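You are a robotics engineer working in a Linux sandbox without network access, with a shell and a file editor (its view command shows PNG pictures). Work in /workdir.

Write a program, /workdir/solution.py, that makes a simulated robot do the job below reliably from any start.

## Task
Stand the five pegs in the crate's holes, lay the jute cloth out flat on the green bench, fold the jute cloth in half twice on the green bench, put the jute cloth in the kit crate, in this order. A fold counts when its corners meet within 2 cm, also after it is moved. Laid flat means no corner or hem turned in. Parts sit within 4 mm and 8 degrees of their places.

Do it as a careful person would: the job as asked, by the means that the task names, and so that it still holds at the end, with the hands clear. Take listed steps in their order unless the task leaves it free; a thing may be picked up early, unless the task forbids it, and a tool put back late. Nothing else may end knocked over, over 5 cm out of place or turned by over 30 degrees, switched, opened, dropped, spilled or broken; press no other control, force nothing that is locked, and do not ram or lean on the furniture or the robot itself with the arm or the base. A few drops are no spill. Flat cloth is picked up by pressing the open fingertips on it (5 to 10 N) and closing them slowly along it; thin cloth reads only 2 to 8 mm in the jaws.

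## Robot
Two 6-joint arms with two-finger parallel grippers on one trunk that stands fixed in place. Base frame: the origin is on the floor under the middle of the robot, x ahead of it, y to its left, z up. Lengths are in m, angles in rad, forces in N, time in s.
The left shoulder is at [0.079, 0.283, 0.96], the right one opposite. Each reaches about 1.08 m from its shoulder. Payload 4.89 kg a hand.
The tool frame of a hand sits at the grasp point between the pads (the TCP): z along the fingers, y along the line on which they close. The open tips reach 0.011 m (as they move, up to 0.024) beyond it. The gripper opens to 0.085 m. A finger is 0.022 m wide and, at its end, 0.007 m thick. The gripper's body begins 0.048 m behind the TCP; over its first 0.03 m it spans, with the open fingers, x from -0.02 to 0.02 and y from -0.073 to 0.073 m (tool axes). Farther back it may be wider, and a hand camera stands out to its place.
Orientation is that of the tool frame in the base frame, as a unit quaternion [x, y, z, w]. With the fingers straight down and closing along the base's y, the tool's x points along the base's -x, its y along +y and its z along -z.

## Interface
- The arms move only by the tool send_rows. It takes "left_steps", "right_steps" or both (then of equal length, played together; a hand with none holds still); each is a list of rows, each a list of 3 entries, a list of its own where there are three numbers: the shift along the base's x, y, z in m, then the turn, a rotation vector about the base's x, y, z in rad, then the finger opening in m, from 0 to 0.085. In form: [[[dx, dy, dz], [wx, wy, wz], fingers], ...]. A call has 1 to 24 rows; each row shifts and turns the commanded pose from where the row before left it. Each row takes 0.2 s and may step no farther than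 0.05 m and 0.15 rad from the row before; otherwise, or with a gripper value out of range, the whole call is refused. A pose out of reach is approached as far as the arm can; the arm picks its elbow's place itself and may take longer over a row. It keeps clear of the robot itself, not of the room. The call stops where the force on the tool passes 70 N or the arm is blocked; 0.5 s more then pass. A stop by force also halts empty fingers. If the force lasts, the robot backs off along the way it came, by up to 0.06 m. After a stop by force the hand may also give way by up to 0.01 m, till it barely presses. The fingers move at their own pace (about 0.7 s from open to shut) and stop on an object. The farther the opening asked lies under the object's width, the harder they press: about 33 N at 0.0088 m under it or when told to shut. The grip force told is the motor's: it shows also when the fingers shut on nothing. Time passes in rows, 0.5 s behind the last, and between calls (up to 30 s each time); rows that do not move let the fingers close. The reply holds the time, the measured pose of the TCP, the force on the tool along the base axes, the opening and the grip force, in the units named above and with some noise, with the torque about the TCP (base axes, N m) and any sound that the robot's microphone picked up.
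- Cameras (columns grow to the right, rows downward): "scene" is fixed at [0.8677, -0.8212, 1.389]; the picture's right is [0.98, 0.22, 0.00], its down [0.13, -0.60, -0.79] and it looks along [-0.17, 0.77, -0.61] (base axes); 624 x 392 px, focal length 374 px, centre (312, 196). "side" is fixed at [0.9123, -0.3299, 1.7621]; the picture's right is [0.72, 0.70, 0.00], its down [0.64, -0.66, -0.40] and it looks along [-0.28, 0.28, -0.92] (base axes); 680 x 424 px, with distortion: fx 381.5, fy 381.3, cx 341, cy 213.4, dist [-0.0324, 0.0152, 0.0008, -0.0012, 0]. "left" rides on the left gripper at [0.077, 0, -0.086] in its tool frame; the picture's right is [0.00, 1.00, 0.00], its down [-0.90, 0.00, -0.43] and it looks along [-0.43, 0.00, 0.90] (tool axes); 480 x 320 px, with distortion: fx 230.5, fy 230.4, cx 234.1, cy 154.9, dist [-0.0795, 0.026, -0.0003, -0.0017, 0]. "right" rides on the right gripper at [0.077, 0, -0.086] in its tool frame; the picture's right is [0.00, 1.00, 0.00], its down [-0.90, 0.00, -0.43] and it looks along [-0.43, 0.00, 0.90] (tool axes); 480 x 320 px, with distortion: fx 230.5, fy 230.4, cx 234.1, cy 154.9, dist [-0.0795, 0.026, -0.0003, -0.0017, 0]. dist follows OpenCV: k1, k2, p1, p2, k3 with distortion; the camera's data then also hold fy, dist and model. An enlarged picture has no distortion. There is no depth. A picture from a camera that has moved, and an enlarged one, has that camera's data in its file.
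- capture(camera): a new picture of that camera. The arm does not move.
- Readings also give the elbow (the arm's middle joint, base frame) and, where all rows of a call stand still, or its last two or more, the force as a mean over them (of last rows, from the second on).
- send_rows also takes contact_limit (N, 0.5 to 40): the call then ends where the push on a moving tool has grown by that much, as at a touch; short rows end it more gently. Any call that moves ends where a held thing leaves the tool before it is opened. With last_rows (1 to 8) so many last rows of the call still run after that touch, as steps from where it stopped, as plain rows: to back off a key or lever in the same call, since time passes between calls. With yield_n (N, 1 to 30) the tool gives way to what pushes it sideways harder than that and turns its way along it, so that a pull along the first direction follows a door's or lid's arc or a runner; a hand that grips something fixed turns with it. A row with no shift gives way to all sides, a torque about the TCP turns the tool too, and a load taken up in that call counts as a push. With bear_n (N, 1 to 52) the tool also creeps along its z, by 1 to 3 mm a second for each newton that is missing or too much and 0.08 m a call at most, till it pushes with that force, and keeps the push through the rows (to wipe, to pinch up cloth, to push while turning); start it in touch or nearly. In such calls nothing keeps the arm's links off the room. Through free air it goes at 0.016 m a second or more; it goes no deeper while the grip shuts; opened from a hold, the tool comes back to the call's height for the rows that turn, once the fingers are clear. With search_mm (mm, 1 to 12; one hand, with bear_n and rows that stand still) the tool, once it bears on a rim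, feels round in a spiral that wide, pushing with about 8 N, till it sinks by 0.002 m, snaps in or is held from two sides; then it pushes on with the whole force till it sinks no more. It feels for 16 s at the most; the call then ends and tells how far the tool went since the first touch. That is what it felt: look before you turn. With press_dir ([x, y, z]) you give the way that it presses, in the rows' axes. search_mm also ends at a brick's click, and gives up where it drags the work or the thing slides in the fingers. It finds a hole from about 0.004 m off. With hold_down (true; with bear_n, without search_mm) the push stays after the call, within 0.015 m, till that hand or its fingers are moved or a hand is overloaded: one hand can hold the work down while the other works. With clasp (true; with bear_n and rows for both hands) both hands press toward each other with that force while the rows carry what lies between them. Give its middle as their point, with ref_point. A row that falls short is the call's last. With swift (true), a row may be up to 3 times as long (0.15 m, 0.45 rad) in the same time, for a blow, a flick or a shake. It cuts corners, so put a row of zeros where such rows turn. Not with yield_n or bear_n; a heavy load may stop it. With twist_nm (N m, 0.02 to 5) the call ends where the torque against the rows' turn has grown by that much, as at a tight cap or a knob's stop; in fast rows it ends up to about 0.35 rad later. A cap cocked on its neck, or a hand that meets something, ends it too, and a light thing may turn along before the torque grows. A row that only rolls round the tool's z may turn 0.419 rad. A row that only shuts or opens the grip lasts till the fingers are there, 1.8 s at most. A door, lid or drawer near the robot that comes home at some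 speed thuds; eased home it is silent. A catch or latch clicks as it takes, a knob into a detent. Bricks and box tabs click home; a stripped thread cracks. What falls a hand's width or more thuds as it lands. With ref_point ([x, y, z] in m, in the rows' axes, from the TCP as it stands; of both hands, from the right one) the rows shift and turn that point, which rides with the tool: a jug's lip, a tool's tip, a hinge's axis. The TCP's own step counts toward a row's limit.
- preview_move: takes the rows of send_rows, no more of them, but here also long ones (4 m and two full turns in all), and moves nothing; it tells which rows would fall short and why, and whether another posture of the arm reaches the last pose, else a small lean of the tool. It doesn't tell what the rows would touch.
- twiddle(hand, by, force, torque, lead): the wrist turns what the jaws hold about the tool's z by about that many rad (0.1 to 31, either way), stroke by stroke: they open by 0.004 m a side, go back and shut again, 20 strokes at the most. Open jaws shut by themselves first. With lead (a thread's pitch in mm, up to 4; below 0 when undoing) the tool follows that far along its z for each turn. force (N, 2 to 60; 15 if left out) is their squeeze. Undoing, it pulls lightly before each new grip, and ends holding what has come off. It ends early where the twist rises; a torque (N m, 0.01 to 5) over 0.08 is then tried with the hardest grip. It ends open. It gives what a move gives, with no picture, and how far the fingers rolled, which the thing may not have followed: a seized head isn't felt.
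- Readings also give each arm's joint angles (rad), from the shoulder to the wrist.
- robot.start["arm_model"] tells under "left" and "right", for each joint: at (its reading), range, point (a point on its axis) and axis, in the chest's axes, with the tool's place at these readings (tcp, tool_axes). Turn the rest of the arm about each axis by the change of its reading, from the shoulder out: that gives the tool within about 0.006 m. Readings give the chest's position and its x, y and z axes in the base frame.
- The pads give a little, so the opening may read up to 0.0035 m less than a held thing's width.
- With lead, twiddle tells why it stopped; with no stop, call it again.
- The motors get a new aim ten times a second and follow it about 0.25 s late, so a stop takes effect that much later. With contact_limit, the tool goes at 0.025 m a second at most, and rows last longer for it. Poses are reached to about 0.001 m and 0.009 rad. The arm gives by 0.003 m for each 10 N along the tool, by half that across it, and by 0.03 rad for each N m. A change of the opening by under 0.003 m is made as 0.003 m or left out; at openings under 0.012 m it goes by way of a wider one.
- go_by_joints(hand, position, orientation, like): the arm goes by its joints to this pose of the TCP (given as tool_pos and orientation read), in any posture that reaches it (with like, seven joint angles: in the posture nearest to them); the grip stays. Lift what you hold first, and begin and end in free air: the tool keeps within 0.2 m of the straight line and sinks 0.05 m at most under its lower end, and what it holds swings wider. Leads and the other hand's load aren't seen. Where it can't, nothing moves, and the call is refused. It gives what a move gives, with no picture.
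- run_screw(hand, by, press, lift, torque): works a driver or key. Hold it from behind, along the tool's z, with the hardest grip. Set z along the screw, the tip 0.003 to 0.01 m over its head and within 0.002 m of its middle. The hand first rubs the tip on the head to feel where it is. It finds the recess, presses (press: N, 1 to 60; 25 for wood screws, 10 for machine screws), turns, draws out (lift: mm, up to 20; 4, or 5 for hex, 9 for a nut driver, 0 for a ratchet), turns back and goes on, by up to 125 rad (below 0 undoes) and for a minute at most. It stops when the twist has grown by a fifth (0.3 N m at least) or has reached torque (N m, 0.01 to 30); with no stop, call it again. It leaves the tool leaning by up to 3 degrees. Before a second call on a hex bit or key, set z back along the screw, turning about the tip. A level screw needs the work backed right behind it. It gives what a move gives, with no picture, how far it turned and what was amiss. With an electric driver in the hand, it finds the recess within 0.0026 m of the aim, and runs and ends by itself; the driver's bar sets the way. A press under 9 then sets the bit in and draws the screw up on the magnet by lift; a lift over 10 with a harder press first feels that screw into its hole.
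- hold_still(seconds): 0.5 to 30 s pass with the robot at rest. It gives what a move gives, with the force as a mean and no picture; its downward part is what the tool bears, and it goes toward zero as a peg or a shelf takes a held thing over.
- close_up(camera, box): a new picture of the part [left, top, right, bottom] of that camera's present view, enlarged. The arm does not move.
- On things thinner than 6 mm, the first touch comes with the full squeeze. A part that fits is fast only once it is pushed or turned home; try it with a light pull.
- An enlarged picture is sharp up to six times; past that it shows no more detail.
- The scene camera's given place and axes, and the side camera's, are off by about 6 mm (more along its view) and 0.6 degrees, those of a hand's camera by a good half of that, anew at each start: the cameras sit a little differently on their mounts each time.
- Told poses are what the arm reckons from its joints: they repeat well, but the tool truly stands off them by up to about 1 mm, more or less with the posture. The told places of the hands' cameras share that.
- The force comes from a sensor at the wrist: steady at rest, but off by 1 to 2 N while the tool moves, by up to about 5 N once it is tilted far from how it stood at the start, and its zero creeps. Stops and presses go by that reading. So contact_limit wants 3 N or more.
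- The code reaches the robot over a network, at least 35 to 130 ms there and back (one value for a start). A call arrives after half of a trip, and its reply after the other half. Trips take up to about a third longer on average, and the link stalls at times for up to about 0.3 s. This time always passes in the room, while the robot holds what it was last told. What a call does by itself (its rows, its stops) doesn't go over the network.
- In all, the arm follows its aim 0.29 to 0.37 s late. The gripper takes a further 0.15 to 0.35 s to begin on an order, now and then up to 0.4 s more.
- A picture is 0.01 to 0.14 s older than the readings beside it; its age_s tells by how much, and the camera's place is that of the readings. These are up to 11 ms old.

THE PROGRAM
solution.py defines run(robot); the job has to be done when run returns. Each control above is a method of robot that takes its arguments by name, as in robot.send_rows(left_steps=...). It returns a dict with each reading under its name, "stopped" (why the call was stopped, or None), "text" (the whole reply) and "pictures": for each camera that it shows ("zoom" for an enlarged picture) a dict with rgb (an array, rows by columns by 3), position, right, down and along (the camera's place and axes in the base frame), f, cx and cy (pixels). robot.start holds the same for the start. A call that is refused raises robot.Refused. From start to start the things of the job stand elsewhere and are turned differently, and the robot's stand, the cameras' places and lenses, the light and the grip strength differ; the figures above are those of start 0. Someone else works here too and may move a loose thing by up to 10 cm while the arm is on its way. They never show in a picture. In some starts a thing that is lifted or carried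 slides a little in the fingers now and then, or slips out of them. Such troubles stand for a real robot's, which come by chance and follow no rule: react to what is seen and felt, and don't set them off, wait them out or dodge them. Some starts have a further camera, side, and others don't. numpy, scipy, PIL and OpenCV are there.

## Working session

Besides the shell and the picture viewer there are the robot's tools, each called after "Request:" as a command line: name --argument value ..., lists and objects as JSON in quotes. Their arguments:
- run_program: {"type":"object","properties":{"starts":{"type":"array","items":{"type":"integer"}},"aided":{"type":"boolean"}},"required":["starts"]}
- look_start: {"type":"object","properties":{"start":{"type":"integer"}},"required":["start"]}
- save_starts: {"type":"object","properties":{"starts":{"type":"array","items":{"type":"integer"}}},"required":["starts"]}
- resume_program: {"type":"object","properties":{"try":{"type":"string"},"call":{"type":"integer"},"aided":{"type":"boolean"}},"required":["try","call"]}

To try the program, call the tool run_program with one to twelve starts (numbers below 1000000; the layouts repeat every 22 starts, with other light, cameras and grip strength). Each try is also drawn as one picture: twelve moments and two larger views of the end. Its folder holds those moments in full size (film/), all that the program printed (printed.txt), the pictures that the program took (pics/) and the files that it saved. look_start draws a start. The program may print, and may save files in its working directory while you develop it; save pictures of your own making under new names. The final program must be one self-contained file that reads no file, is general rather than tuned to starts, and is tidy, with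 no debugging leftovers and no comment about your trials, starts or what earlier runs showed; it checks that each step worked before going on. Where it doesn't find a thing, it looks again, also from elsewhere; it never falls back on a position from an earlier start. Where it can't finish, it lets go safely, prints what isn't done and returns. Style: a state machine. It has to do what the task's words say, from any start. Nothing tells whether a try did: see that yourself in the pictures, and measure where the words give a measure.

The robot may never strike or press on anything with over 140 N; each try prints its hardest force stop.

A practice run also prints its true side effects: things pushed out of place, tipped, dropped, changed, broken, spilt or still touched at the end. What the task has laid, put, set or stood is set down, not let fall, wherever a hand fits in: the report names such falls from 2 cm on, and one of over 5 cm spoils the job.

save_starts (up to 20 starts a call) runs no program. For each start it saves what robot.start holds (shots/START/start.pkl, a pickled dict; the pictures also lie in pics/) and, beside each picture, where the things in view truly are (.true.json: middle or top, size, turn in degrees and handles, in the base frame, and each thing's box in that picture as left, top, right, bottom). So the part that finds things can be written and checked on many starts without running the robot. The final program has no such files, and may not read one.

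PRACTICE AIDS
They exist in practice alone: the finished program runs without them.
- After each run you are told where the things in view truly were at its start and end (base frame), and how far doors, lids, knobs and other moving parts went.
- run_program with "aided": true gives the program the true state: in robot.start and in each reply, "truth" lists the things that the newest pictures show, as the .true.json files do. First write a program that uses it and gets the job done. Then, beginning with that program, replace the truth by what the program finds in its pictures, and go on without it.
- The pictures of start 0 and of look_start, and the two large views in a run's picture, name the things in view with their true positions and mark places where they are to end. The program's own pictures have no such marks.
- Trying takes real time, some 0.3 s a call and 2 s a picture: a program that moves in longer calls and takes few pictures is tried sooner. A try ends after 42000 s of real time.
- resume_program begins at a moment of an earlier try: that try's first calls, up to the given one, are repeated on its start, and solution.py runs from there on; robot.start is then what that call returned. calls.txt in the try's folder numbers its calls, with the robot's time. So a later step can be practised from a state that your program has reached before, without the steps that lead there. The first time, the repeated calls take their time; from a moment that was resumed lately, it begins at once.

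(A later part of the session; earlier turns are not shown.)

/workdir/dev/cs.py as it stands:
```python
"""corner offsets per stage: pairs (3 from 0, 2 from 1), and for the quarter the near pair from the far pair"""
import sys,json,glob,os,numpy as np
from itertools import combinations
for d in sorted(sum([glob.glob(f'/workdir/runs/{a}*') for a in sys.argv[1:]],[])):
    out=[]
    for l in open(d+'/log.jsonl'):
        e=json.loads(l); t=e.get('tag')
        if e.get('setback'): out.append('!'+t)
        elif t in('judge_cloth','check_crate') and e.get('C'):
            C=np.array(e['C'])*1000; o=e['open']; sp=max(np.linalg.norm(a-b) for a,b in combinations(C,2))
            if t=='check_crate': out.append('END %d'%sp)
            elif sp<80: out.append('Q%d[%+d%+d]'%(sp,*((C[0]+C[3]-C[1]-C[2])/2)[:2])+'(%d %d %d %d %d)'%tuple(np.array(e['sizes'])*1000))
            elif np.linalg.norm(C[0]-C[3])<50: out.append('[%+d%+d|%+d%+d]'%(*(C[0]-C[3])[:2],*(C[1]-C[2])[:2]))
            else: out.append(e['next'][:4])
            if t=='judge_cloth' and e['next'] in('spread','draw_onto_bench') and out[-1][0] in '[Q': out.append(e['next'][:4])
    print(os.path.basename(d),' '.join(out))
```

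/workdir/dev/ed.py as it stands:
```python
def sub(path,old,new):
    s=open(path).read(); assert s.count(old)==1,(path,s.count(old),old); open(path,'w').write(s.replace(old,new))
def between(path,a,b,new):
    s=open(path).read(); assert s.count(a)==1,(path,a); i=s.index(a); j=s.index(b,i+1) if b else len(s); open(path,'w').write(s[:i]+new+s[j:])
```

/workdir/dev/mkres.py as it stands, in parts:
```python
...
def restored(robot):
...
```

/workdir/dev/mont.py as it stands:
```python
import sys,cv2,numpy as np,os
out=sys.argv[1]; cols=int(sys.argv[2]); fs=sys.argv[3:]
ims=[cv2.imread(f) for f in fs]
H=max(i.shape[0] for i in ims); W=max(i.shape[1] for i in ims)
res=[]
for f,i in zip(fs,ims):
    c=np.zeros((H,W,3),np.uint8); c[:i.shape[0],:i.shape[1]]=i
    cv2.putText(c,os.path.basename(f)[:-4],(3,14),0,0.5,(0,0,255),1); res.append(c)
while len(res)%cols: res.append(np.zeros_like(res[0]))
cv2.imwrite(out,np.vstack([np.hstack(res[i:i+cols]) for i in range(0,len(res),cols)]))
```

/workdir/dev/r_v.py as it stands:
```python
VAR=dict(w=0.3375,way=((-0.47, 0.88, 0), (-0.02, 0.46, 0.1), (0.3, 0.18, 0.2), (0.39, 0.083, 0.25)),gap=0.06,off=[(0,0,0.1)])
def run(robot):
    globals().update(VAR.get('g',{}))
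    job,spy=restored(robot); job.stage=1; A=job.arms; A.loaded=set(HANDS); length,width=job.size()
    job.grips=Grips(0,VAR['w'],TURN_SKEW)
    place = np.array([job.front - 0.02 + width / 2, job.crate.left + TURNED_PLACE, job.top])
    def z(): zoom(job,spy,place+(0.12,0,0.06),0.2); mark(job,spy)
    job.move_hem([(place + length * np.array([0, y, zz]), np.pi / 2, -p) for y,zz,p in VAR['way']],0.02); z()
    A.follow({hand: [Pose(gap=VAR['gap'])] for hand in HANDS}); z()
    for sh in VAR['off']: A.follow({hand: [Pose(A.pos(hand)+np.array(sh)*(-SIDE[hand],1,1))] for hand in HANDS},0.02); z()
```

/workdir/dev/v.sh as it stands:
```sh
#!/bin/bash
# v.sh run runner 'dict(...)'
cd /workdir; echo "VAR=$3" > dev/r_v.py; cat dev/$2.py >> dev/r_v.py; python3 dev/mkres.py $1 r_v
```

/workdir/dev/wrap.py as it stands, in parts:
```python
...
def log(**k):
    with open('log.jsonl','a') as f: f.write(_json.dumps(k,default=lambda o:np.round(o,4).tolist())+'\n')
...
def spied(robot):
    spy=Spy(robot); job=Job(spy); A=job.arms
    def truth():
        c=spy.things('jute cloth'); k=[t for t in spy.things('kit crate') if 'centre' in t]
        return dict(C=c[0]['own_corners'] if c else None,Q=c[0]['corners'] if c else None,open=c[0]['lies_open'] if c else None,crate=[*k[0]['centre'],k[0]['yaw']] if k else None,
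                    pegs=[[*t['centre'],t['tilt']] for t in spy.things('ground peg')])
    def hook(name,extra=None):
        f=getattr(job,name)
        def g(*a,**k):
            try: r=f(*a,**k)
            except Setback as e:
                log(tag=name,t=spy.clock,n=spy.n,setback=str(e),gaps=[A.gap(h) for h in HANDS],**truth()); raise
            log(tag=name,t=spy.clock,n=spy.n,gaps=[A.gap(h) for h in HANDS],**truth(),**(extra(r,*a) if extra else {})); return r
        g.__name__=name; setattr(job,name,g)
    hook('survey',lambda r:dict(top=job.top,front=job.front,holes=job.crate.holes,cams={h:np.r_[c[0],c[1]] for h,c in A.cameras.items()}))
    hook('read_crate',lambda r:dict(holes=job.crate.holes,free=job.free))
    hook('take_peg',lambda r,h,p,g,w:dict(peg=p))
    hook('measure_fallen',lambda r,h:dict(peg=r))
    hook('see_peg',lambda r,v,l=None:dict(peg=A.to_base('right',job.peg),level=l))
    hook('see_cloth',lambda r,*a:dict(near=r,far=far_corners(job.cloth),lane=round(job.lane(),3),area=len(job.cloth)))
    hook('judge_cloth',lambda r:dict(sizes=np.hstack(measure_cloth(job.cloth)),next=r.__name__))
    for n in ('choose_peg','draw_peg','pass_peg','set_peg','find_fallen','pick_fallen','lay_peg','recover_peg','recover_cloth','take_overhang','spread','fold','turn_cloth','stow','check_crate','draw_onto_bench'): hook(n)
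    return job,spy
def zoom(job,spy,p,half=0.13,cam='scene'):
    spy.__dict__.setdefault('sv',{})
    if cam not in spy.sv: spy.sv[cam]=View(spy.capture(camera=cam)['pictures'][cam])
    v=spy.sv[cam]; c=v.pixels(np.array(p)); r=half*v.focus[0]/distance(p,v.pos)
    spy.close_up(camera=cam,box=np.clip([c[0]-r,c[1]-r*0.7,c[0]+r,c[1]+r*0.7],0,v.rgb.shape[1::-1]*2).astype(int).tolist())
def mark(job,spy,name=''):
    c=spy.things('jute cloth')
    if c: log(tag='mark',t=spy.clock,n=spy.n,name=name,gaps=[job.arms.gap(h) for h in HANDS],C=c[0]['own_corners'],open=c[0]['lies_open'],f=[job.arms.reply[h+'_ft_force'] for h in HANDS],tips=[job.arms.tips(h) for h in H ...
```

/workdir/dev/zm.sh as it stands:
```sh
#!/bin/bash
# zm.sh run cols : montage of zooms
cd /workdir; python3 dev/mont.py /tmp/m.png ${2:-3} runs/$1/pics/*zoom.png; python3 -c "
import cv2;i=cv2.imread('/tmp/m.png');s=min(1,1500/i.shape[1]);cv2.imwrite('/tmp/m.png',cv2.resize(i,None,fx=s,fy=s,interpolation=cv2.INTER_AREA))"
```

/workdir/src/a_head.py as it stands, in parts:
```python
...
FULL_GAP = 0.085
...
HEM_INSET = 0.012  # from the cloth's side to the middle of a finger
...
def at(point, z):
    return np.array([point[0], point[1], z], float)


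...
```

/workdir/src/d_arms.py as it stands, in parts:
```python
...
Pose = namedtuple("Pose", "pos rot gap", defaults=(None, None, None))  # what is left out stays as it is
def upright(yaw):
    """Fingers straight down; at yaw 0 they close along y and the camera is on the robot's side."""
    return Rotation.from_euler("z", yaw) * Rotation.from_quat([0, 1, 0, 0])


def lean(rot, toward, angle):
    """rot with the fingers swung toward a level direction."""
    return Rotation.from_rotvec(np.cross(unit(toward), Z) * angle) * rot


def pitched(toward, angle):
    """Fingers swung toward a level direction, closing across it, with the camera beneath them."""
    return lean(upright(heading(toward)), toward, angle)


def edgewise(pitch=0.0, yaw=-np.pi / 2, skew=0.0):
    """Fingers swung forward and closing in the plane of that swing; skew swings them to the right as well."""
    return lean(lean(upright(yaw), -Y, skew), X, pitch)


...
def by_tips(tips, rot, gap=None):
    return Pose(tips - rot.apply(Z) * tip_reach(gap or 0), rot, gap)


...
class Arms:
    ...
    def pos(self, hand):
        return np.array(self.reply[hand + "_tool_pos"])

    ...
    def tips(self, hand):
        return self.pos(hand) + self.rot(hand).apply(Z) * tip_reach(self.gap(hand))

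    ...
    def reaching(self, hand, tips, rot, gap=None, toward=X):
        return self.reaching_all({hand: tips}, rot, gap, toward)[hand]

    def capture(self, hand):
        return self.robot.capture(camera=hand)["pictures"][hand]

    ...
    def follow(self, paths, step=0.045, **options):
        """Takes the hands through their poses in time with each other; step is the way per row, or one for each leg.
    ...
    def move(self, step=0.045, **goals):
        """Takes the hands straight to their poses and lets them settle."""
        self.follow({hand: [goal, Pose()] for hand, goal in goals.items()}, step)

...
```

```bash
cd /workdir && python3 dev/cs.py 051 | cut -c1-200; for s in 67 74 72; do echo $s; grep -h odd runs/051_start$s/log.jsonl | grep -i reach | head -3 | cut -c1-700; done
```

```text
051_start58 spre fold [-2-4|+6-6] [+2-1|+9-12] Q26[-15-2](180 177 227 229 8) END 21
051_start61 spre fold [+2+4|+3+0] [+0-3|+1-7] Q34[-23-4](186 181 223 232 6) !check_crate [-2+18|+38+12] spre !spread [-2+18|+38+12] spre !spread [-2+18|+38+12] spre !spread [-2+18|+38+12] spre !spread
051_start67 spre draw draw fold [+6+3|+7+1] !turn_cloth [-30+0|-24+0] !turn_cloth turn !turn_cloth spre spre draw spre !spread spre !spread spre !spread spre !spread spre !see_cloth !spread [+21-25|-1
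051_start68 spre fold [+3-1|+9-4] [+1-12|+8-21] Q38[-17-5](182 179 228 235 12) END 29
051_start71 spre fold [+2-2|+10-5] [+3-12|+11-30] Q31[-11-3](181 177 228 246 11) !check_crate [+3+12|+152+252] spre !spread [+3+12|+152+252] spre !spread [+3+12|+152+252] spre !spread [+3+12|+152+252]
051_start72 spre fold [+1-1|+10-4] [+2-10|+9-27] Q35[-16-4](180 179 228 235 12) !stow !recover_cloth Q36[-4-24](24 72 94 109 4) spre !spread !see_cloth !judge_cloth !see_cloth !judge_cloth !see_cloth 
051_start74 spre fold [-1+0|+6-4] !take_overhang !turn_cloth !recover_cloth !recover_cloth !recover_cloth !recover_cloth !recover_cloth !recover_cloth !recover_cloth !recover_cloth !recover_cloth
051_start75 spre fold [-3+1|+4-4] [+4+2|+8-9] Q14[-6+3](180 180 219 237 8) END 23
051_start78 spre fold [+3+6|+1+3] [-3-8|+0-10] Q37[-23-7](186 177 230 231 8) !check_crate [-1+5|+154+254] spre !spread [-1+5|+154+254] spre !spread [-1+5|+154+254] spre !spread [-1+5|+154+254] spre !s
051_start81 spre fold [+1+3|+2+1] [+0-2|+3-8] Q18[-12+1](182 177 224 240 6) END 15
051_start82 spre fold [-3+1|+3-4] [+2+0|+5-8] Q20[-13+0](182 180 224 233 7) END 17
051_start87 spre fold [+2+0|+8-2] !take_overhang !turn_cloth !recover_cloth !recover_cloth !recover_cloth !recover_cloth !recover_cloth !recover_cloth !recover_cloth !recover_cloth !recover_cloth
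67
{"t": 386.2, "n": 229, "odd": ["left hand out of reach, approached as far as the arm can: row 13 (row 13: the arm would meet the other arm; short by 0.024 m and 0.087 rad)", "right hand out of reach, approached as far as the arm can: row 13 (row 13: the arm would meet the other arm; short by 0.005 m and 0.052 rad)"]}
{"t": 440.9, "n": 253, "odd": ["left hand out of reach, approached as far as the arm can: row 13 (row 13: the arm would meet the other arm; short by 0.019 m and 0.07 rad)", "right hand out of reach, approached as far as the arm can: row 13 (row 13: the arm would meet the other arm; short by 0.005 m and 0.052 rad)"]}
{"t": 496.1, "n": 277, "odd": ["left hand out of reach, approached as far as the arm can: row 14 (row 14: the arm would meet the other arm; short by 0.025 m and 0.087 rad)", "right hand out of reach, approached as far as the arm can: row 14 (row 14: the arm would meet the other arm; short by 0.005 m and 0.035 rad)"]}
74
{"t": 341.8, "n": 211, "odd": ["left hand out of reach, approached as far as the arm can: row 17 (row 17: joint 4 at its end (1 is at the shoulder); short by 0.012 m and 0.0 rad)"]}
{"t": 343.5, "n": 213, "odd": ["left hand out of reach, approached as far as the arm can: row 1 (row 1: joint 4 at its end (1 is at the shoulder); short by 0.009 m and 0.0 rad)"]}
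{"t": 345.3, "n": 215, "odd": ["left hand out of reach, approached as far as the arm can: row 1 (row 1: joint 4 at its end (1 is at the shoulder); short by 0.009 m and 0.0 rad)"]}
72
{"t": 452.3, "n": 260, "odd": ["right hand out of reach, approached as far as the arm can: row 11 (row 11: joint 6 at its end (1 is at the shoulder); short by 0.021 m and 0.017 rad)"]}
{"t": 453.2, "n": 261, "odd": ["right hand out of reach, approached as far as the arm can: row 1 (row 1: joint 6 at its end (1 is at the shoulder); short by 0.021 m and 0.14 rad)"]}
```

```bash
cd /workdir && cp -r src src_bak_turn && cp src_bak_040/* src/ && diff src_bak_turn/e_pegs.py src/e_pegs.py; diff src_bak_turn/d_arms.py src/d_arms.py; diff src_bak_turn/g_run.py src/g_run.py; diff src_bak_turn/c_see.py src/c_see.py; sed -i "s/'spread','fold','turn_cloth','stow'/'spread','fold_once','fold_twice','smooth_corner','pinch_crease','stow'/; s/                if k.get('contact_limit')==HEM_PULL.*$//" dev/wrap.py; cat dev/r_f4.py; sed -n 200,218p runs/040_start78/calls.txt
```

```text
16,17c16,17
<         self.stage = HEAP  # how far the cloth has come
<         self.grips = None  # the y of the middle between the hands that hold a hem, and their distance
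---
>         self.folds = -1  # how often the cloth has been folded since it lay flat
>         self.way_back = {}  # for each hand, the poses of a second fold that is under way
22,24c22,24
< def edgewise(pitch=0.0, yaw=-np.pi / 2, skew=0.0):
<     """Fingers swung forward and closing in the plane of that swing; skew swings them to the right as well."""
<     return lean(lean(upright(yaw), -Y, skew), X, pitch)
---
> def edgewise(side, pitch=0.0):
>     """Fingers swung forward, closing in the plane of that swing; side +1 has the camera on the right."""
>     return lean(upright(side * np.pi / 2), X, pitch)
84,85c84,85
<     def reaching_all(self, tips, rot, gap=None, toward=X):
<         """For each hand in tips, the pose with its fingertips there, leaning as much further as the arms' length asks."""
---
>     def reaching(self, hand, tips, rot, gap=None, toward=X):
>         """The pose with the fingertips there, leaning as much further as the arm's length asks."""
87,88c87,88
<             poses = {hand: by_tips(np.asarray(tips[hand]), lean(rot, toward, angle), gap) for hand in tips}
<             if all(self.reaches(*item) for item in poses.items()):
---
>             pose = by_tips(np.asarray(tips), lean(rot, toward, angle), gap)
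>             if self.reaches(hand, pose):
90,93c90
<         return poses
< 
<     def reaching(self, hand, tips, rot, gap=None, toward=X):
<         return self.reaching_all({hand: tips}, rot, gap, toward)[hand]
---
>         return pose
43c43
<         """Lays down what is still held of the cloth."""
---
>         """Undoes a second fold that was cut short, or else lays down what is still held of the cloth."""
44a45,50
>         if self.way_back:
>             way, self.way_back, arms.loaded = self.way_back, {}, set()
>             passed = min(sum(pose.pos[1] > arms.pos(hand)[1] for pose in way[hand]) for hand in HANDS)
>             arms.follow({hand: way[hand][-max(passed, 2):] for hand in HANDS}, 0.025)
>             self.withdraw(HANDS)
>             return self.lay_again
49c55
<                                               edgewise(0.3)) for x, z in ((0.05, 0.33), (0.33, 0.03))]
---
>                                               edgewise(SIDE[hand], 0.3)) for x, z in ((0.05, 0.33), (0.33, 0.03))]
def run(robot):
    globals().update(VAR.get('g',{}))
    job,spy=restored(robot); job.folds=1; A=job.arms
    job.overhang_hem=lambda: job.see_cloth(0.2)
    follow=A.follow
    def fol(paths,*a,**k):
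        if job.way_back and VAR.get('z'):
            for leg in range(len(paths['left'])):
                follow({h:[p[leg]] for h,p in paths.items()},*a,**k)
                zoom(job,spy,(job.front+0.05,job.lane()-0.03,job.top+0.05),0.22); mark(job,spy,str(leg))
            return
        return follow(paths,*a,**k)
    A.follow=fol
    job.fold_twice()
    if VAR.get('z'): zoom(job,spy,(job.front+0.05,job.lane()-0.1,job.top),0.14)
    job.see_cloth()
200 317.3 s capture
201 317.4 s capture
202 321.2 s send_rows
203 325.3 s send_rows
204 326.6 s send_rows
205 329.8 s send_rows
206 329.9 s capture
207 330.0 s capture
208 331.6 s send_rows
209 337.1 s send_rows
210 339.0 s send_rows
211 340.9 s send_rows
212 345.7 s send_rows
213 351.2 s send_rows
214 352.6 s send_rows
215 356.3 s send_rows
216 358.7 s send_rows
217 362.6 s send_rows
218 362.6 s capture
```

```bash
cd /workdir && dev/v.sh 040_start78 r_f4 'dict(z=1)'
```

```text
(no output)
```

Request:
resume_program --try "040_start78" --call 204 --aided true

```text
start 78: the program ran to its end; ended at 366 s after 26 calls; force stops 0; side effects: none; picture: runs/052_start78/film.png
truly, at the start (base frame, m): ground peg middle [0.817, 0.242, 0.798], turned -97.0 degrees; ground peg middle [0.859, 0.285, 0.798], turned -97.0 degrees; ground peg middle [0.889, 0.233, 0.798], turned -97.0 degrees; ground peg middle [0.931, 0.276, 0.798], turned -97.0 degrees; ground peg middle [0.96, 0.224, 0.798], turned -97.0 degrees; jute cloth middle [0.861, -0.03, 0.743], its own corners [[0.694, 0.107, 0.741], [0.747, -0.233, 0.742], [0.763, -0.129, 0.742], [0.847, 0.04, 0.743]], 55% lying open; green bench top [0.86, -0.01, 0.74], turned -90.0 degrees; kit crate top [0.839, -0.37, 0.745], turned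 -90.0 degrees; kit crate middle [0.82, -0.37, 0.76], turned -90.0 degrees; peg block middle [0.894, 0.259, 0.757], turned -97.0 degrees
truly, at the end (base frame, m): ground peg middle [0.678, -0.466, 0.798], turned 97.0 degrees; ground peg middle [0.678, -0.371, 0.798], turned 93.0 degrees; ground peg middle [0.677, -0.418, 0.798], turned 96.0 degrees; ground peg middle [0.678, -0.275, 0.798], turned 93.0 degrees; ground peg middle [0.677, -0.322, 0.798], turned 97.0 degrees; jute cloth middle [0.674, -0.105, 0.745], its own corners [[0.567, -0.19, 0.747], [0.567, -0.18, 0.736], [0.565, -0.18, 0.738], [0.566, -0.189, 0.741]], 26% lying open; green bench top [0.86, -0.01, 0.74], turned -90.0 degrees; kit crate top [0.839, -0.371, 0.745], turned -90.0 degrees; peg block middle [0.894, 0.259, 0.757], turned -97.0 degrees; kit crate middle [0.82, -0.371, 0.76], turned -90.0 degrees
```

```bash
cd /workdir && python3 dev/lg.py 052_start78 | cut -c1-230; dev/zm.sh 052_start78 3
```

```text
   0.0 n  0 survey gaps [0 0] top 0.7390949608708095 front 0.5848433019151194 cams [[-2.7, 3.0, 0.0, 0.0, 0.0, 3.7], [-2.9, 0.6, 7.8, 0.0, 0.0, -3.7]]
   0.0 n  0 read_crate gaps [0 0]
 329.9 n  3 see_cloth gaps [85.3 85.3] crate [ 820. -371.] -90.0 near [ 567.9  169.1  565.8 -187.9] far [ 780.8  162.   779.8 -197. ] lane -0.01 area 72804
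            C [[569, 169, 730], [565, -187, 733], [562, -187, 733], [566, 166, 738]] open 0.51
 339.0 n  6 take_overhang gaps [39.2  2.7]
            C [[564, 168, 751], [565, -187, 733], [562, -187, 733], [563, 165, 753]] open 0.51
 346.4 n  8 bear gaps [10.   2.7] f [-0.2  2.2  8.4  2.7 -1.6 12.9] p [767.6 134.9 765.6 561.4 157.5 752.1]
 346.4 n  8 pinch_crease gaps [10.   2.7]
            C [[564, 168, 751], [569, -184, 736], [566, -185, 737], [563, 165, 753]] open 0.5
 347.6 n 11 mark gaps [10.   2.4] 0 tips [767.1 127.  782.2 582.9 150.8 767.9] f [-2.3  0.  -0.3  2.1 -2.8 -1. ]
            C [[563, 161, 778], [569, -184, 736], [566, -185, 737], [562, 157, 779]] open 0.49
 349.7 n 13 mark gaps [10.   2.4] 1 tips [769.3  59.4 844.3 584.5  74.5 839.9] f [-1.6  0.6 -0.7  0.7 -2.4 -2. ]
            C [[564, 81, 851], [568, -182, 736], [566, -183, 737], [562, 77, 848]] open 0.39
 351.4 n 15 mark gaps [10.   2.4] 2 tips [769.9 -15.4 884.9 585.2  -8.7 887.8] f [-1.   0.  -0.1 -0.5 -2.1 -2.5]
            C [[565, -9, 900], [568, -180, 736], [565, -180, 737], [563, -9, 894]] open 0.29
 353.2 n 17 mark gaps [10.   2.4] 3 tips [771.6 -89.3 861.2 587.4 -91.8 858.7] f [-0.5 -0.2 -0.4  0.2 -2.9 -1.5]
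            C [[567, -99, 870], [568, -180, 736], [565, -180, 737], [564, -95, 863]] open 0.27
 354.9 n 19 mark gaps [10.   2.4] 4 tips [ 771.1 -142.9  807.3  588.2 -151.6  798.6] f [-0.8 -1.  -0.5 -0.1 -2.  -1.7]
            C [[569, -164, 807], [568, -180, 736], [565, -180, 737], [566, -156, 804]] open 0.26
 356.3 n 21 mark gaps [10.   2.4] 5 tips [ 771.  -163.9  770.9  588.7 -174.6  755.6] f [-2.4 -0.8 -0.6  1.3 -1.  -0.1]
            C [[570, -188, 764], [567, -180, 737], [565, -180, 739], [567, -178, 764]] open 0.25
 361.3 n 23 fold_twice gaps [44.8 14.4] crate [ 820. -371.] -90.0
            C [[567, -190, 747], [567, -180, 736], [565, -180, 738], [566, -189, 741]] open 0.26
 365.3 n 26 see_cloth gaps [84.8 85.3] crate [ 820. -371.] -90.0 near [ 560.3  -16.8  567.3 -192.8] far [ 786.8  -20.   782.8 -194. ] lane -0.01 area 38358
            C [[567, -190, 747], [567, -180, 736], [565, -180, 738], [566, -189, 741]] open 0.26
```

View /tmp/m.png

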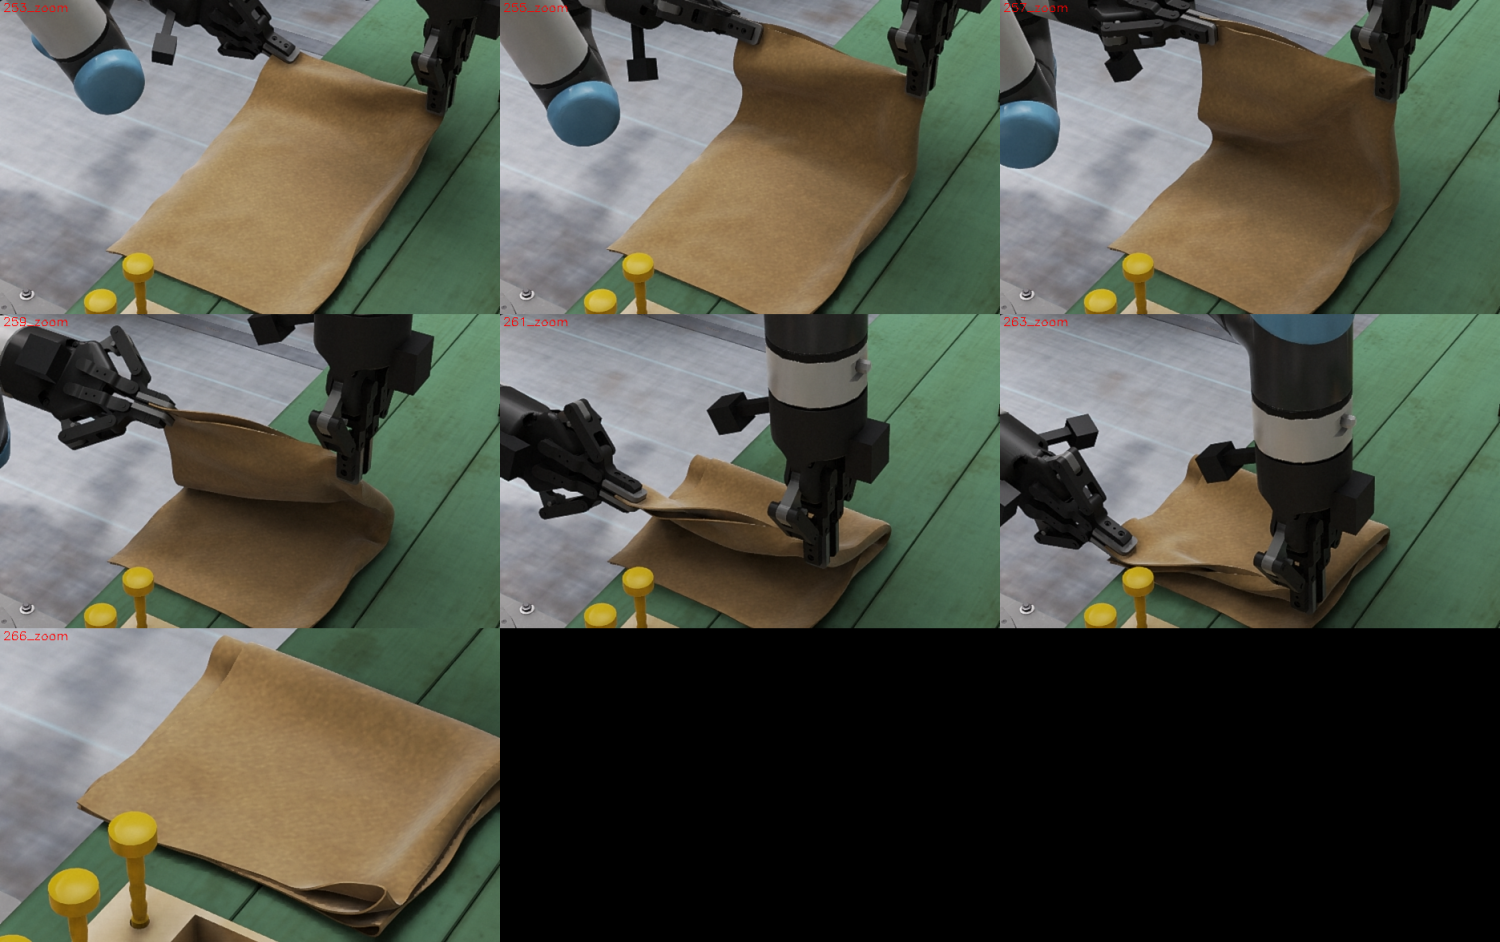

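```bash
cd /workdir; ls runs | tail -3; for d in runs/040_* ; do b=$(basename $d); echo -n "$b "; python3 - $b <<'EOF'
import sys,json,numpy as np
E=[json.loads(l) for l in open(f'/workdir/runs/{sys.argv[1]}/log.jsonl')]
i=[k for k,e in enumerate(E) if e.get('tag')=='fold_twice'][0]
p=[e for e in E[:i] if e.get('tag')=='pinch_crease'][-1]; t=[e for e in E[:i] if e.get('tag')=='take_overhang'][-1]; b=[e for e in E[:i] if e.get('tag')=='bear'][-1]
s=[e for e in E[:i] if e.get('tag')=='see_cloth'][-1]
C0=np.array(t['C'])*1000; C1=np.array(p['C'])*1000; C2=np.array(E[i]['C'])*1000
n=[e for e in E[i:] if e.get('tag')=='see_cloth']
far=lambda e:np.round(np.array(e['far']['right'][:2])*1000-np.array(s['far']['right'][:2])*1000).astype(int)
print('gaps',np.array(p['gaps'])*1000,'f',np.array(b['f'])[:,2],'bottom drag pinch',(C1[1]-C0[1])[:2].round(),'fold',(C2[1]-C0[1])[:2].round(),(C2[2]-C0[2])[:2].round(),'top',(C2[0]-C0[1])[:2].round(),(C2[3]-C0[1])[:2].round(),'far',far(n[0]),far(n[1]))
EOF
done; grep -n "PRESS_ROWS" runs/040_start78/*.py 2>/dev/null | head -2; ls runs/040_start78
```

```text
051_start82
051_start87
052_start78
040_start58 gaps [6.7 2.2] f [ 8.8 14.9] bottom drag pinch [4. 2.] fold [-1.  6.] [-1.  6.] top [-4. -5.] [-2. -2.] far [-3 -5] [-5 -8]
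040_start61 gaps [10.1  2.8] f [ 8.6 14.6] bottom drag pinch [4. 3.] fold [-4.  8.] [-4.  8.] top [-4.  1.] [-2.  5.] far [ -7 -10] [ -8 -15]
040_start67 gaps [2.6 5.9] f [13.7  9.2] bottom drag pinch [6. 4.] fold [1. 5.] [0. 5.] top [-1. -8.] [-4. -7.] far [-1 -3] [ -4 -11]
040_start68 gaps [4.8 2.4] f [ 9.3 12.2] bottom drag pinch [5. 3.] fold [3. 5.] [1. 6.] top [-2. -4.] [-3. -2.] far [-1 -2] [ -3 -11]
040_start71 gaps [8.8 2.4] f [10.1 12.5] bottom drag pinch [5. 3.] fold [0. 6.] [1. 6.] top [-3. -4.] [-4. -3.] far [-3 -3] [ -6 -10]
040_start78 gaps [4.8 2.4] f [10.9 13.4] bottom drag pinch [10.  7.] fold [ 5. 16.] [ 5. 23.] top [-2. -3.] [-3. 11.] far [  0 -10] [-17 -32]
040_start81 gaps [3.2 2.8] f [ 9.  12.7] bottom drag pinch [5. 4.] fold [-1.  5.] [-1.  4.] top [-5.  1.] [-5.  6.] far [-6 -2] [-8 -4]
040_start82 gaps [8.7 3.2] f [10.9 13. ] bottom drag pinch [4. 2.] fold [-4.  9.] [-2.  9.] top [ 2. -4.] [ 5. -3.] far [ 2 -5] [ 0 -2]
040_start85 gaps [11.2  2.7] f [ 9.  17.1] bottom drag pinch [4. 2.] fold [-2.  8.] [-2.  8.] top [-6.  2.] [-5.  7.] far [-5 -4] [-6 -6]
040_start86 gaps [4.1 2.3] f [ 8.  11.3] bottom drag pinch [4. 4.] fold [0. 6.] [-1.  6.] top [ 1. -2.] [-1.  4.] far [-2 -5] [-3 -4]
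040_start87 gaps [5.5 2.5] f [10.7 12.4] bottom drag pinch [5. 5.] fold [ 2. 10.] [ 0. 13.] top [-2.  1.] [-2.  9.] far [ -1 -11] [-12 -27]
040_start88 gaps [9.9 2.8] f [ 9.2 13.8] bottom drag pinch [4. 2.] fold [-2.  6.] [-3.  7.] top [-2. -3.] [-1. -1.] far [-2 -5] [-3 -5]
43:PRESS_ROWS = 12  # still rows in which the fingertips settle on the cloth
875:        arms.follow({hand: [Pose()] * PRESS_ROWS + [Pose(arms.pos(hand) + at(end - start, 0)), Pose()]
calls.txt
film
film.png
log.jsonl
pics
printed.txt
solution.py
```

```bash
cd /workdir && cat > dev/r_tent.py <<'EOF'
def run(robot):
    job,spy=restored(robot); job.folds=1; A=job.arms; A.loaded={'right'}
    s=A.tips('right')
    A.move(left=Pose(np.array([job.front+0.2,s[1]+0.2,job.top+0.1]),pitched(-Y,0.9),0.085))
    for x,y,z,roll,pitch in VAR['way']:
        A.move(0.025,right=by_tips(at(s+(x,y,0),job.top+z),edgewise(1,pitch)*Rotation.from_rotvec(Z*np.pi*roll)))
        zoom(job,spy,(job.front+0.1,s[1]-0.05,job.top+0.04),0.19); mark(job,spy); A.capture('left')
EOF
dev/v.sh 040_start78 r_tent 'dict(way=[(0.005,-0.005,0.05,0.1,1.25),(0.02,-0.03,0.09,0.25,1.5),(0.035,-0.06,0.12,0.35,1.7),(0.05,-0.11,0.14,0.45,1.8)])'
```

```text
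(no output)
```

Request:
resume_program --try "040_start78" --call 210 --aided true

```text
start 78: the program ran to its end; ended at 349 s after 14 calls; force stops 0; side effects: jute cover is still touched; picture: runs/053_start78/film.png
truly, at the start (base frame, m): ground peg middle [0.817, 0.242, 0.798], turned -97.0 degrees; ground peg middle [0.859, 0.285, 0.798], turned -97.0 degrees; ground peg middle [0.889, 0.233, 0.798], turned -97.0 degrees; ground peg middle [0.931, 0.276, 0.798], turned -97.0 degrees; ground peg middle [0.96, 0.224, 0.798], turned -97.0 degrees; jute cloth middle [0.861, -0.03, 0.743], its own corners [[0.694, 0.107, 0.741], [0.747, -0.233, 0.742], [0.763, -0.129, 0.742], [0.847, 0.04, 0.743]], 55% lying open; green bench top [0.86, -0.01, 0.74], turned -90.0 degrees; kit crate top [0.839, -0.37, 0.745], turned -90.0 degrees; kit crate middle [0.82, -0.37, 0.76], turned -90.0 degrees; peg block middle [0.894, 0.259, 0.757], turned -97.0 degrees
truly, at the end (base frame, m): ground peg middle [0.678, -0.466, 0.798], turned 97.0 degrees; ground peg middle [0.678, -0.371, 0.798], turned 93.0 degrees; ground peg middle [0.677, -0.418, 0.798], turned 96.0 degrees; ground peg middle [0.678, -0.275, 0.798], turned 93.0 degrees; ground peg middle [0.677, -0.322, 0.798], turned 97.0 degrees; jute cloth middle [0.67, -0.03, 0.765], its own corners [[0.61, 0.051, 0.884], [0.566, -0.187, 0.732], [0.563, -0.187, 0.733], [0.609, 0.049, 0.878]], 39% lying open; green bench top [0.86, -0.01, 0.74], turned -90.0 degrees; kit crate top [0.839, -0.371, 0.745], turned -90.0 degrees; peg block middle [0.894, 0.259, 0.757], turned -97.0 degrees
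```

```bash
cd /workdir && python3 dev/lg.py 053_start78 mark odd | cut -c1-230; cat dev/mont.py | head -20; python3 dev/mont.py /tmp/m.png 4 runs/053_start78/pics/*zoom.png $(ls runs/053_start78/pics/*left.png | tail -4); python3 -c "
import cv2;i=cv2.imread('/tmp/m.png');s=min(1,1700/i.shape[1]);cv2.imwrite('/tmp/m.png',cv2.resize(i,None,fx=s,fy=s,interpolation=cv2.INTER_AREA))"
```

```text
 343.9 n  4 mark gaps [85.3  2.4]  tips [785.  350.5 833.3 586.6 153.3 782. ] f [ 0.  -0.3 -2.  -0.2 -2.2 -1.6]
            C [[567, 162, 792], [566, -187, 732], [563, -187, 733], [565, 158, 792]] open 0.51
 345.8 n  7 mark gaps [85.3  2.4]  tips [785.  350.5 833.3 602.9 128.3 828.8] f [ 0.  -0.7 -2.1 -0.7 -2.8 -2.4]
            C [[582, 136, 837], [566, -187, 732], [563, -187, 733], [579, 132, 835]] open 0.48
 347.5 n 10 mark gaps [85.3  2.4]  tips [785.  350.5 833.3 618.6  99.4 859.6] f [ 0.3 -0.5 -2.1 -1.7 -3.4 -1.7]
            C [[596, 104, 865], [565, -187, 733], [563, -187, 733], [594, 101, 861]] open 0.44
 349.1 n 13 mark gaps [85.3  2.4]  tips [785.  350.3 833.3 633.7  48.3 879.1] f [ 0.1 -0.2 -2.  -1.6 -2.5 -1.8]
            C [[610, 51, 884], [566, -187, 732], [563, -187, 733], [609, 49, 878]] open 0.39
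import sys,cv2,numpy as np,os
out=sys.argv[1]; cols=int(sys.argv[2]); fs=sys.argv[3:]
ims=[cv2.imread(f) for f in fs]
H=max(i.shape[0] for i in ims); W=max(i.shape[1] for i in ims)
res=[]
for f,i in zip(fs,ims):
    c=np.zeros((H,W,3),np.uint8); c[:i.shape[0],:i.shape[1]]=i
    cv2.putText(c,os.path.basename(f)[:-4],(3,14),0,0.5,(0,0,255),1); res.append(c)
while len(res)%cols: res.append(np.zeros_like(res[0]))
cv2.imwrite(out,np.vstack([np.hstack(res[i:i+cols]) for i in range(0,len(res),cols)]))
```

View /tmp/m.png

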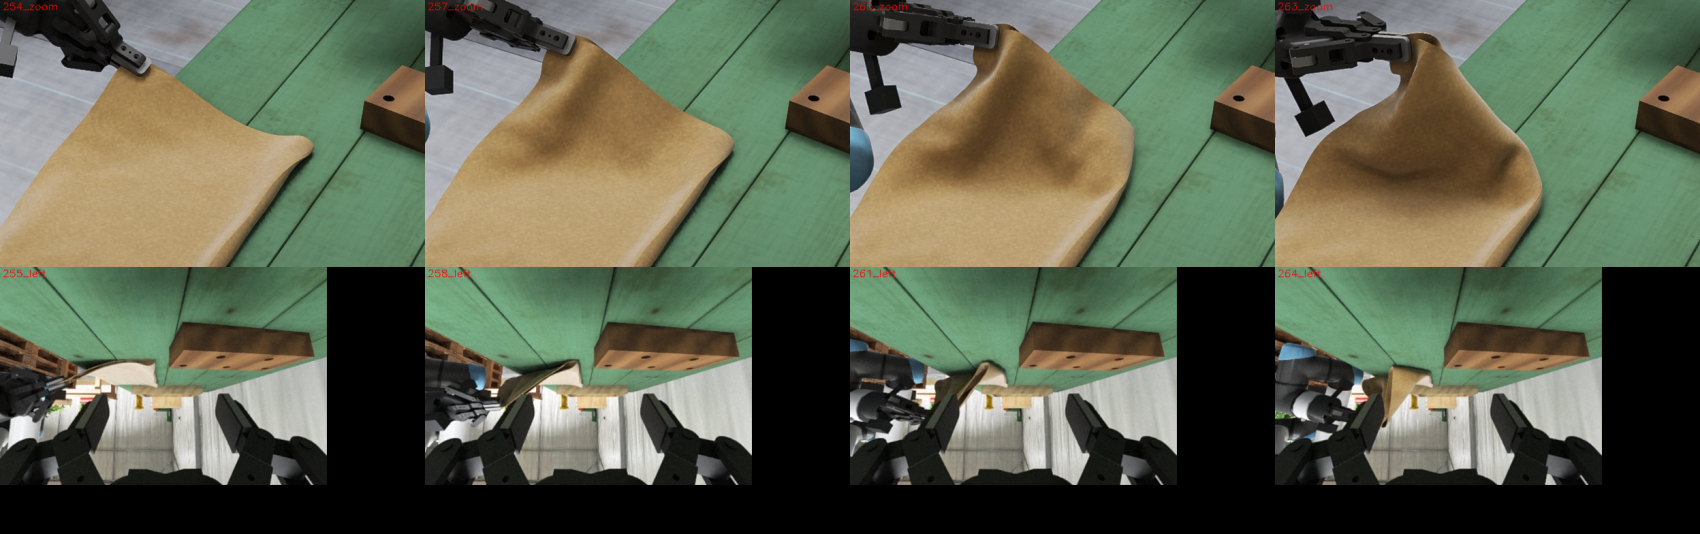

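```bash
cd /workdir && cat > dev/r_tent2.py <<'EOF'
def run(robot):
    V=VAR; job,spy=restored(robot); job.folds=1; A=job.arms; A.loaded={'right'}; top=job.top
    hem={'left':np.array([.5679,.1691,top]),'right':np.array([.5658,-.1879,top])}; far={'left':np.array([.7808,.162,top]),'right':np.array([.7798,-.197,top])}
    s=A.tips('right')
    def z(y=0.1): zoom(job,spy,(job.front+0.12,y,job.top+0.04),0.17); mark(job,spy)
    def roll(x,y,z,r,p): return by_tips(at(s+(x,y,0),top+z),edgewise(1,p)*Rotation.from_rotvec(Z*np.pi*r))
    def rot(p): return lean(lean(upright(-np.pi),X,V['lean']),-Y,p)
    spot=far['left']+(-V['xg'],-V['depth'],0.006)
    def jaw(shift,gap,p=V['p']): return by_tips(spot+shift+gap/2*np.array([0,-np.cos(p),np.sin(p)]),rot(p),gap)
    A.follow({'left':[Pose(spot+(0,0.08,0.2),upright(-1.5)),jaw((0,0.06,0.12),0.06)]})
    A.follow({'right':[roll(0.003,-0.003,0.04,0.08,1.25),roll(*V['tent']),Pose()]},0.025); z()
    A.follow({'left':[jaw((0,0.035,0.01),0.06),jaw((0,0.02,0),0.06),jaw((0,0,0),0.06),Pose()]},(0.03,0.015,0.015,0.015)); z()
    A.follow({'right':[roll(*V['back']),Pose()]},0.025); z()
    gaps=(0.06,0.048,0.036,0.024,0.013,0,0)
    A.follow({'left':[jaw((0,0,0),was)._replace(gap=gap) for was,gap in zip(gaps,gaps[1:])]}); z()
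    f=A.tips('left'); e={'right':np.array([s[0]+0.007+hem['right'][0]-hem['left'][0],hem['right'][1]+HEM_INSET+0.001,0]),'left':far['right']+(-V['xg'],V['end'],0)}
    for k,(part,h,r,p) in enumerate(FOLD_ARC[1:]):
        A.follow({'right':[by_tips(at(s+part*(e['right']-s),top+h),edgewise(1,p)*Rotation.from_rotvec(Z*np.pi*r))],
                  'left':[A.reaching('left',at(f+part*(e['left']-f),top+V['h0']+V['hs']*h),rot(V['p']+(V['pe']-V['p'])*part))]},0.03)
        if k in(1,4): z(0.0 if k==1 else -0.1)
    near=A.pos('right')
    A.follow({'right':[Pose(gap=0.015),Pose(near+(-0.04,0,0.012)),Pose(near+(-0.05,0,0.12))],'left':[Pose(gap=FULL_GAP),Pose(A.pos('left')+(0,0.01,0.04)),Pose(A.pos('left')+(-0.03,0.05,0.12))]},(0.02,0.02,0.045))
    z(-0.1)
EOF
dev/v.sh 040_start78 r_tent2 'dict(lean=0.2,xg=0.04,depth=0.026,p=0.5,pe=-0.15,tent=(0.03,-0.05,0.11,0.3,1.6),back=(0.003,-0.008,0.035,0.1,1.25),end=0.03,h0=0.008,hs=0.85)'
```

```text
(no output)
```

Request:
resume_program --try "040_start78" --call 210 --aided true

```text
start 78: the program ran to its end; ended at 365 s after 19 calls; force stops 0; side effects: none; picture: runs/054_start78/film.png
truly, at the start (base frame, m): ground peg middle [0.817, 0.242, 0.798], turned -97.0 degrees; ground peg middle [0.859, 0.285, 0.798], turned -97.0 degrees; ground peg middle [0.889, 0.233, 0.798], turned -97.0 degrees; ground peg middle [0.931, 0.276, 0.798], turned -97.0 degrees; ground peg middle [0.96, 0.224, 0.798], turned -97.0 degrees; jute cloth middle [0.861, -0.03, 0.743], its own corners [[0.694, 0.107, 0.741], [0.747, -0.233, 0.742], [0.763, -0.129, 0.742], [0.847, 0.04, 0.743]], 55% lying open; green bench top [0.86, -0.01, 0.74], turned -90.0 degrees; kit crate top [0.839, -0.37, 0.745], turned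 -90.0 degrees; kit crate middle [0.82, -0.37, 0.76], turned -90.0 degrees; peg block middle [0.894, 0.259, 0.757], turned -97.0 degrees
truly, at the end (base frame, m): ground peg middle [0.678, -0.466, 0.798], turned 97.0 degrees; ground peg middle [0.678, -0.371, 0.798], turned 93.0 degrees; ground peg middle [0.677, -0.418, 0.798], turned 96.0 degrees; ground peg middle [0.678, -0.275, 0.798], turned 93.0 degrees; ground peg middle [0.677, -0.322, 0.798], turned 97.0 degrees; jute cloth middle [0.673, -0.11, 0.745], its own corners [[0.561, -0.188, 0.741], [0.565, -0.174, 0.734], [0.562, -0.174, 0.735], [0.563, -0.189, 0.733]], 26% lying open; green bench top [0.86, -0.01, 0.74], turned -90.0 degrees; kit crate top [0.839, -0.371, 0.745], turned -90.0 degrees; kit crate middle [0.82, -0.371, 0.76], turned -90.0 degrees; peg block middle [0.894, 0.259, 0.757], turned -97.0 degrees
```

```bash
cd /workdir && python3 dev/lg.py 054_start78 mark odd | cut -c1-230; dev/zm.sh 054_start78 3
```

```text
 346.7 n  4 mark gaps [60.   2.4]  tips [741.6 171.6 880.1 612.4 108.8 842.4] f [-0.1  0.  -1.  -0.9 -2.9 -2.6]
            C [[591, 114, 850], [565, -187, 733], [563, -187, 733], [588, 111, 846]] open 0.46
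 349.4 n  6 mark gaps [60.   2.4]  tips [740.4 108.4 758.9 612.3 108.8 842.2] f [-1.1  0.1 -0.8 -0.8 -3.  -1.5]
            C [[591, 114, 850], [565, -187, 733], [563, -187, 733], [588, 111, 846]] open 0.46
 351.3 n  8 mark gaps [60.   2.4]  tips [740.4 108.7 758.9 585.8 150.3 774.4] f [-1.2  0.3 -1.2 -0.4 -3.1 -0.7]
            C [[566, 159, 784], [565, -187, 733], [563, -188, 733], [564, 155, 784]] open 0.5
 353.3 n 10 mark gaps [3.2 2.4]  tips [741.2 135.3 749.1 585.8 150.2 774.6] f [-0.4 -3.1  6.  -0.5 -3.4 -0.9]
            C [[566, 159, 784], [570, -180, 737], [567, -180, 738], [564, 155, 784]] open 0.48
 356.9 n 13 mark gaps [2.7 2.4]  tips [740.1 -16.3 872.5 585.9  -8.6 887.1] f [-0.5 -1.  -0.6 -1.7 -2.  -2.2]
            C [[564, -9, 897], [568, -177, 736], [565, -177, 737], [562, -9, 891]] open 0.29
 361.7 n 17 mark gaps [2.7 2.4]  tips [ 739.2 -167.1  760.   588.6 -174.7  754.3] f [-2.  -0.3 -0.4  1.  -1.9 -0.8]
            C [[569, -186, 763], [565, -174, 735], [562, -174, 738], [566, -177, 763]] open 0.25
 365.0 n 19 mark gaps [85.3 14.4]  tips [ 707.2 -118.8  892.9  537.9 -174.6  873.9] f [-0.4 -0.8  0.6 -0.6 -1.6 -1.6]
            C [[561, -188, 741], [565, -174, 734], [562, -174, 735], [563, -189, 733]] open 0.26
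```

View /tmp/m.png

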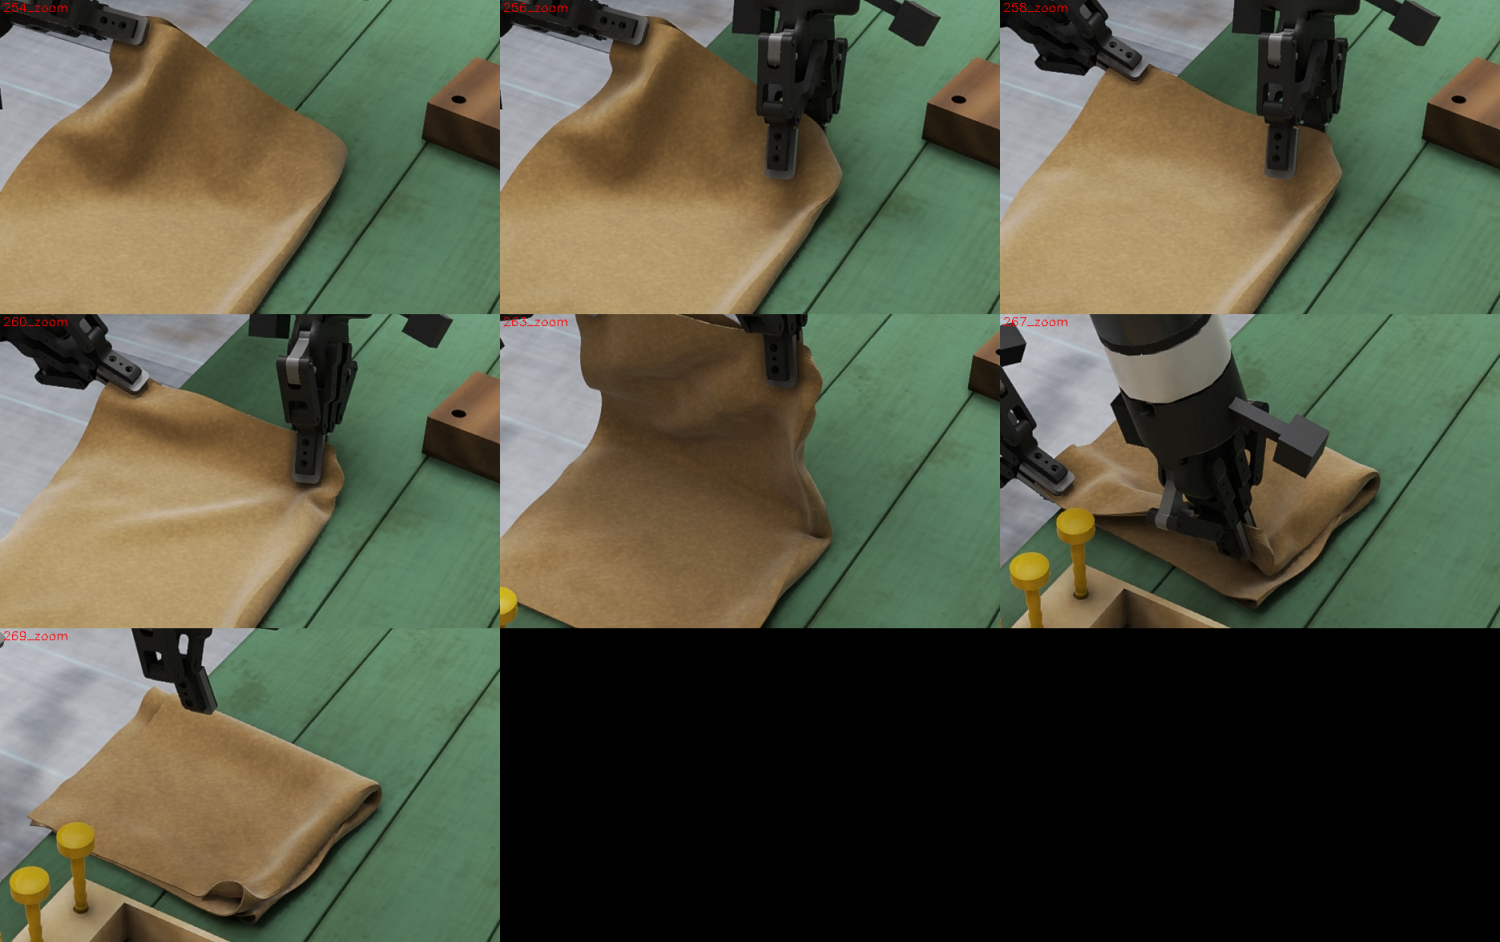

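```bash
cd /workdir && python3 - <<'EOF'
exec(open('/workdir/dev/ed.py').read())
F='/workdir/dev/r_tent2.py'
sub(F,"(0.03,0.015,0.015,0.015)); z()","(0.03,0.015,0.015,0.015))")
sub(F,"roll(*V['tent']),Pose()]},0.025); z()","roll(*V['tent']),Pose()]},0.025)")
sub(F,"A.follow({'right':[roll(*V['back']),Pose()]},0.025); z()","A.follow({'right':[roll(*V['back']),Pose()],'left':[jaw(V['up'],0.06,V['p2']),Pose()]},0.02); z()")
sub(F,"[jaw((0,0,0),was)._replace","[jaw(V['up'],was,V['p2'])._replace")
sub(F,"rot(V['p']+(V['pe']-V['p'])*part)","rot(V['p2']+(V['pe']-V['p2'])*part)")
sub(F,"at(f+part*(e['left']-f),","at(f0+part*(e['left']-f0),")
sub(F,"f=A.tips('left');","f0=spot;")
between(F,"    near=A.pos('right')",None,'''    A.follow({'left':[Pose(gap=V['og'])]}); z(-0.1); p=A.pos('left')
    A.follow({'left':[Pose(p+sh) for sh in V['off']]},0.012); z(-0.1)
    near=A.pos('right')
    A.follow({'right':[Pose(gap=0.015),Pose(near+(-0.04,0,0.012)),Pose(near+(-0.05,0,0.12))],'left':[Pose(),Pose(A.pos('left')+(0,0.01,0.04)),Pose(A.pos('left')+(-0.03,0.05,0.12))]},(0.02,0.02,0.045))
    z(-0.1)
''')
EOF
dev/v.sh 040_start78 r_tent2 'dict(lean=0.2,xg=0.05,depth=0.022,p=0.5,p2=0.7,pe=-0.15,tent=(0.03,-0.05,0.11,0.3,1.6),back=(0.003,-0.025,0.06,0.18,1.35),up=(0,-0.02,0.036),end=0.03,h0=0.008,hs=0.85,og=0.03,off=[(0,-0.045,0)])'
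```

```text
(no output)
```

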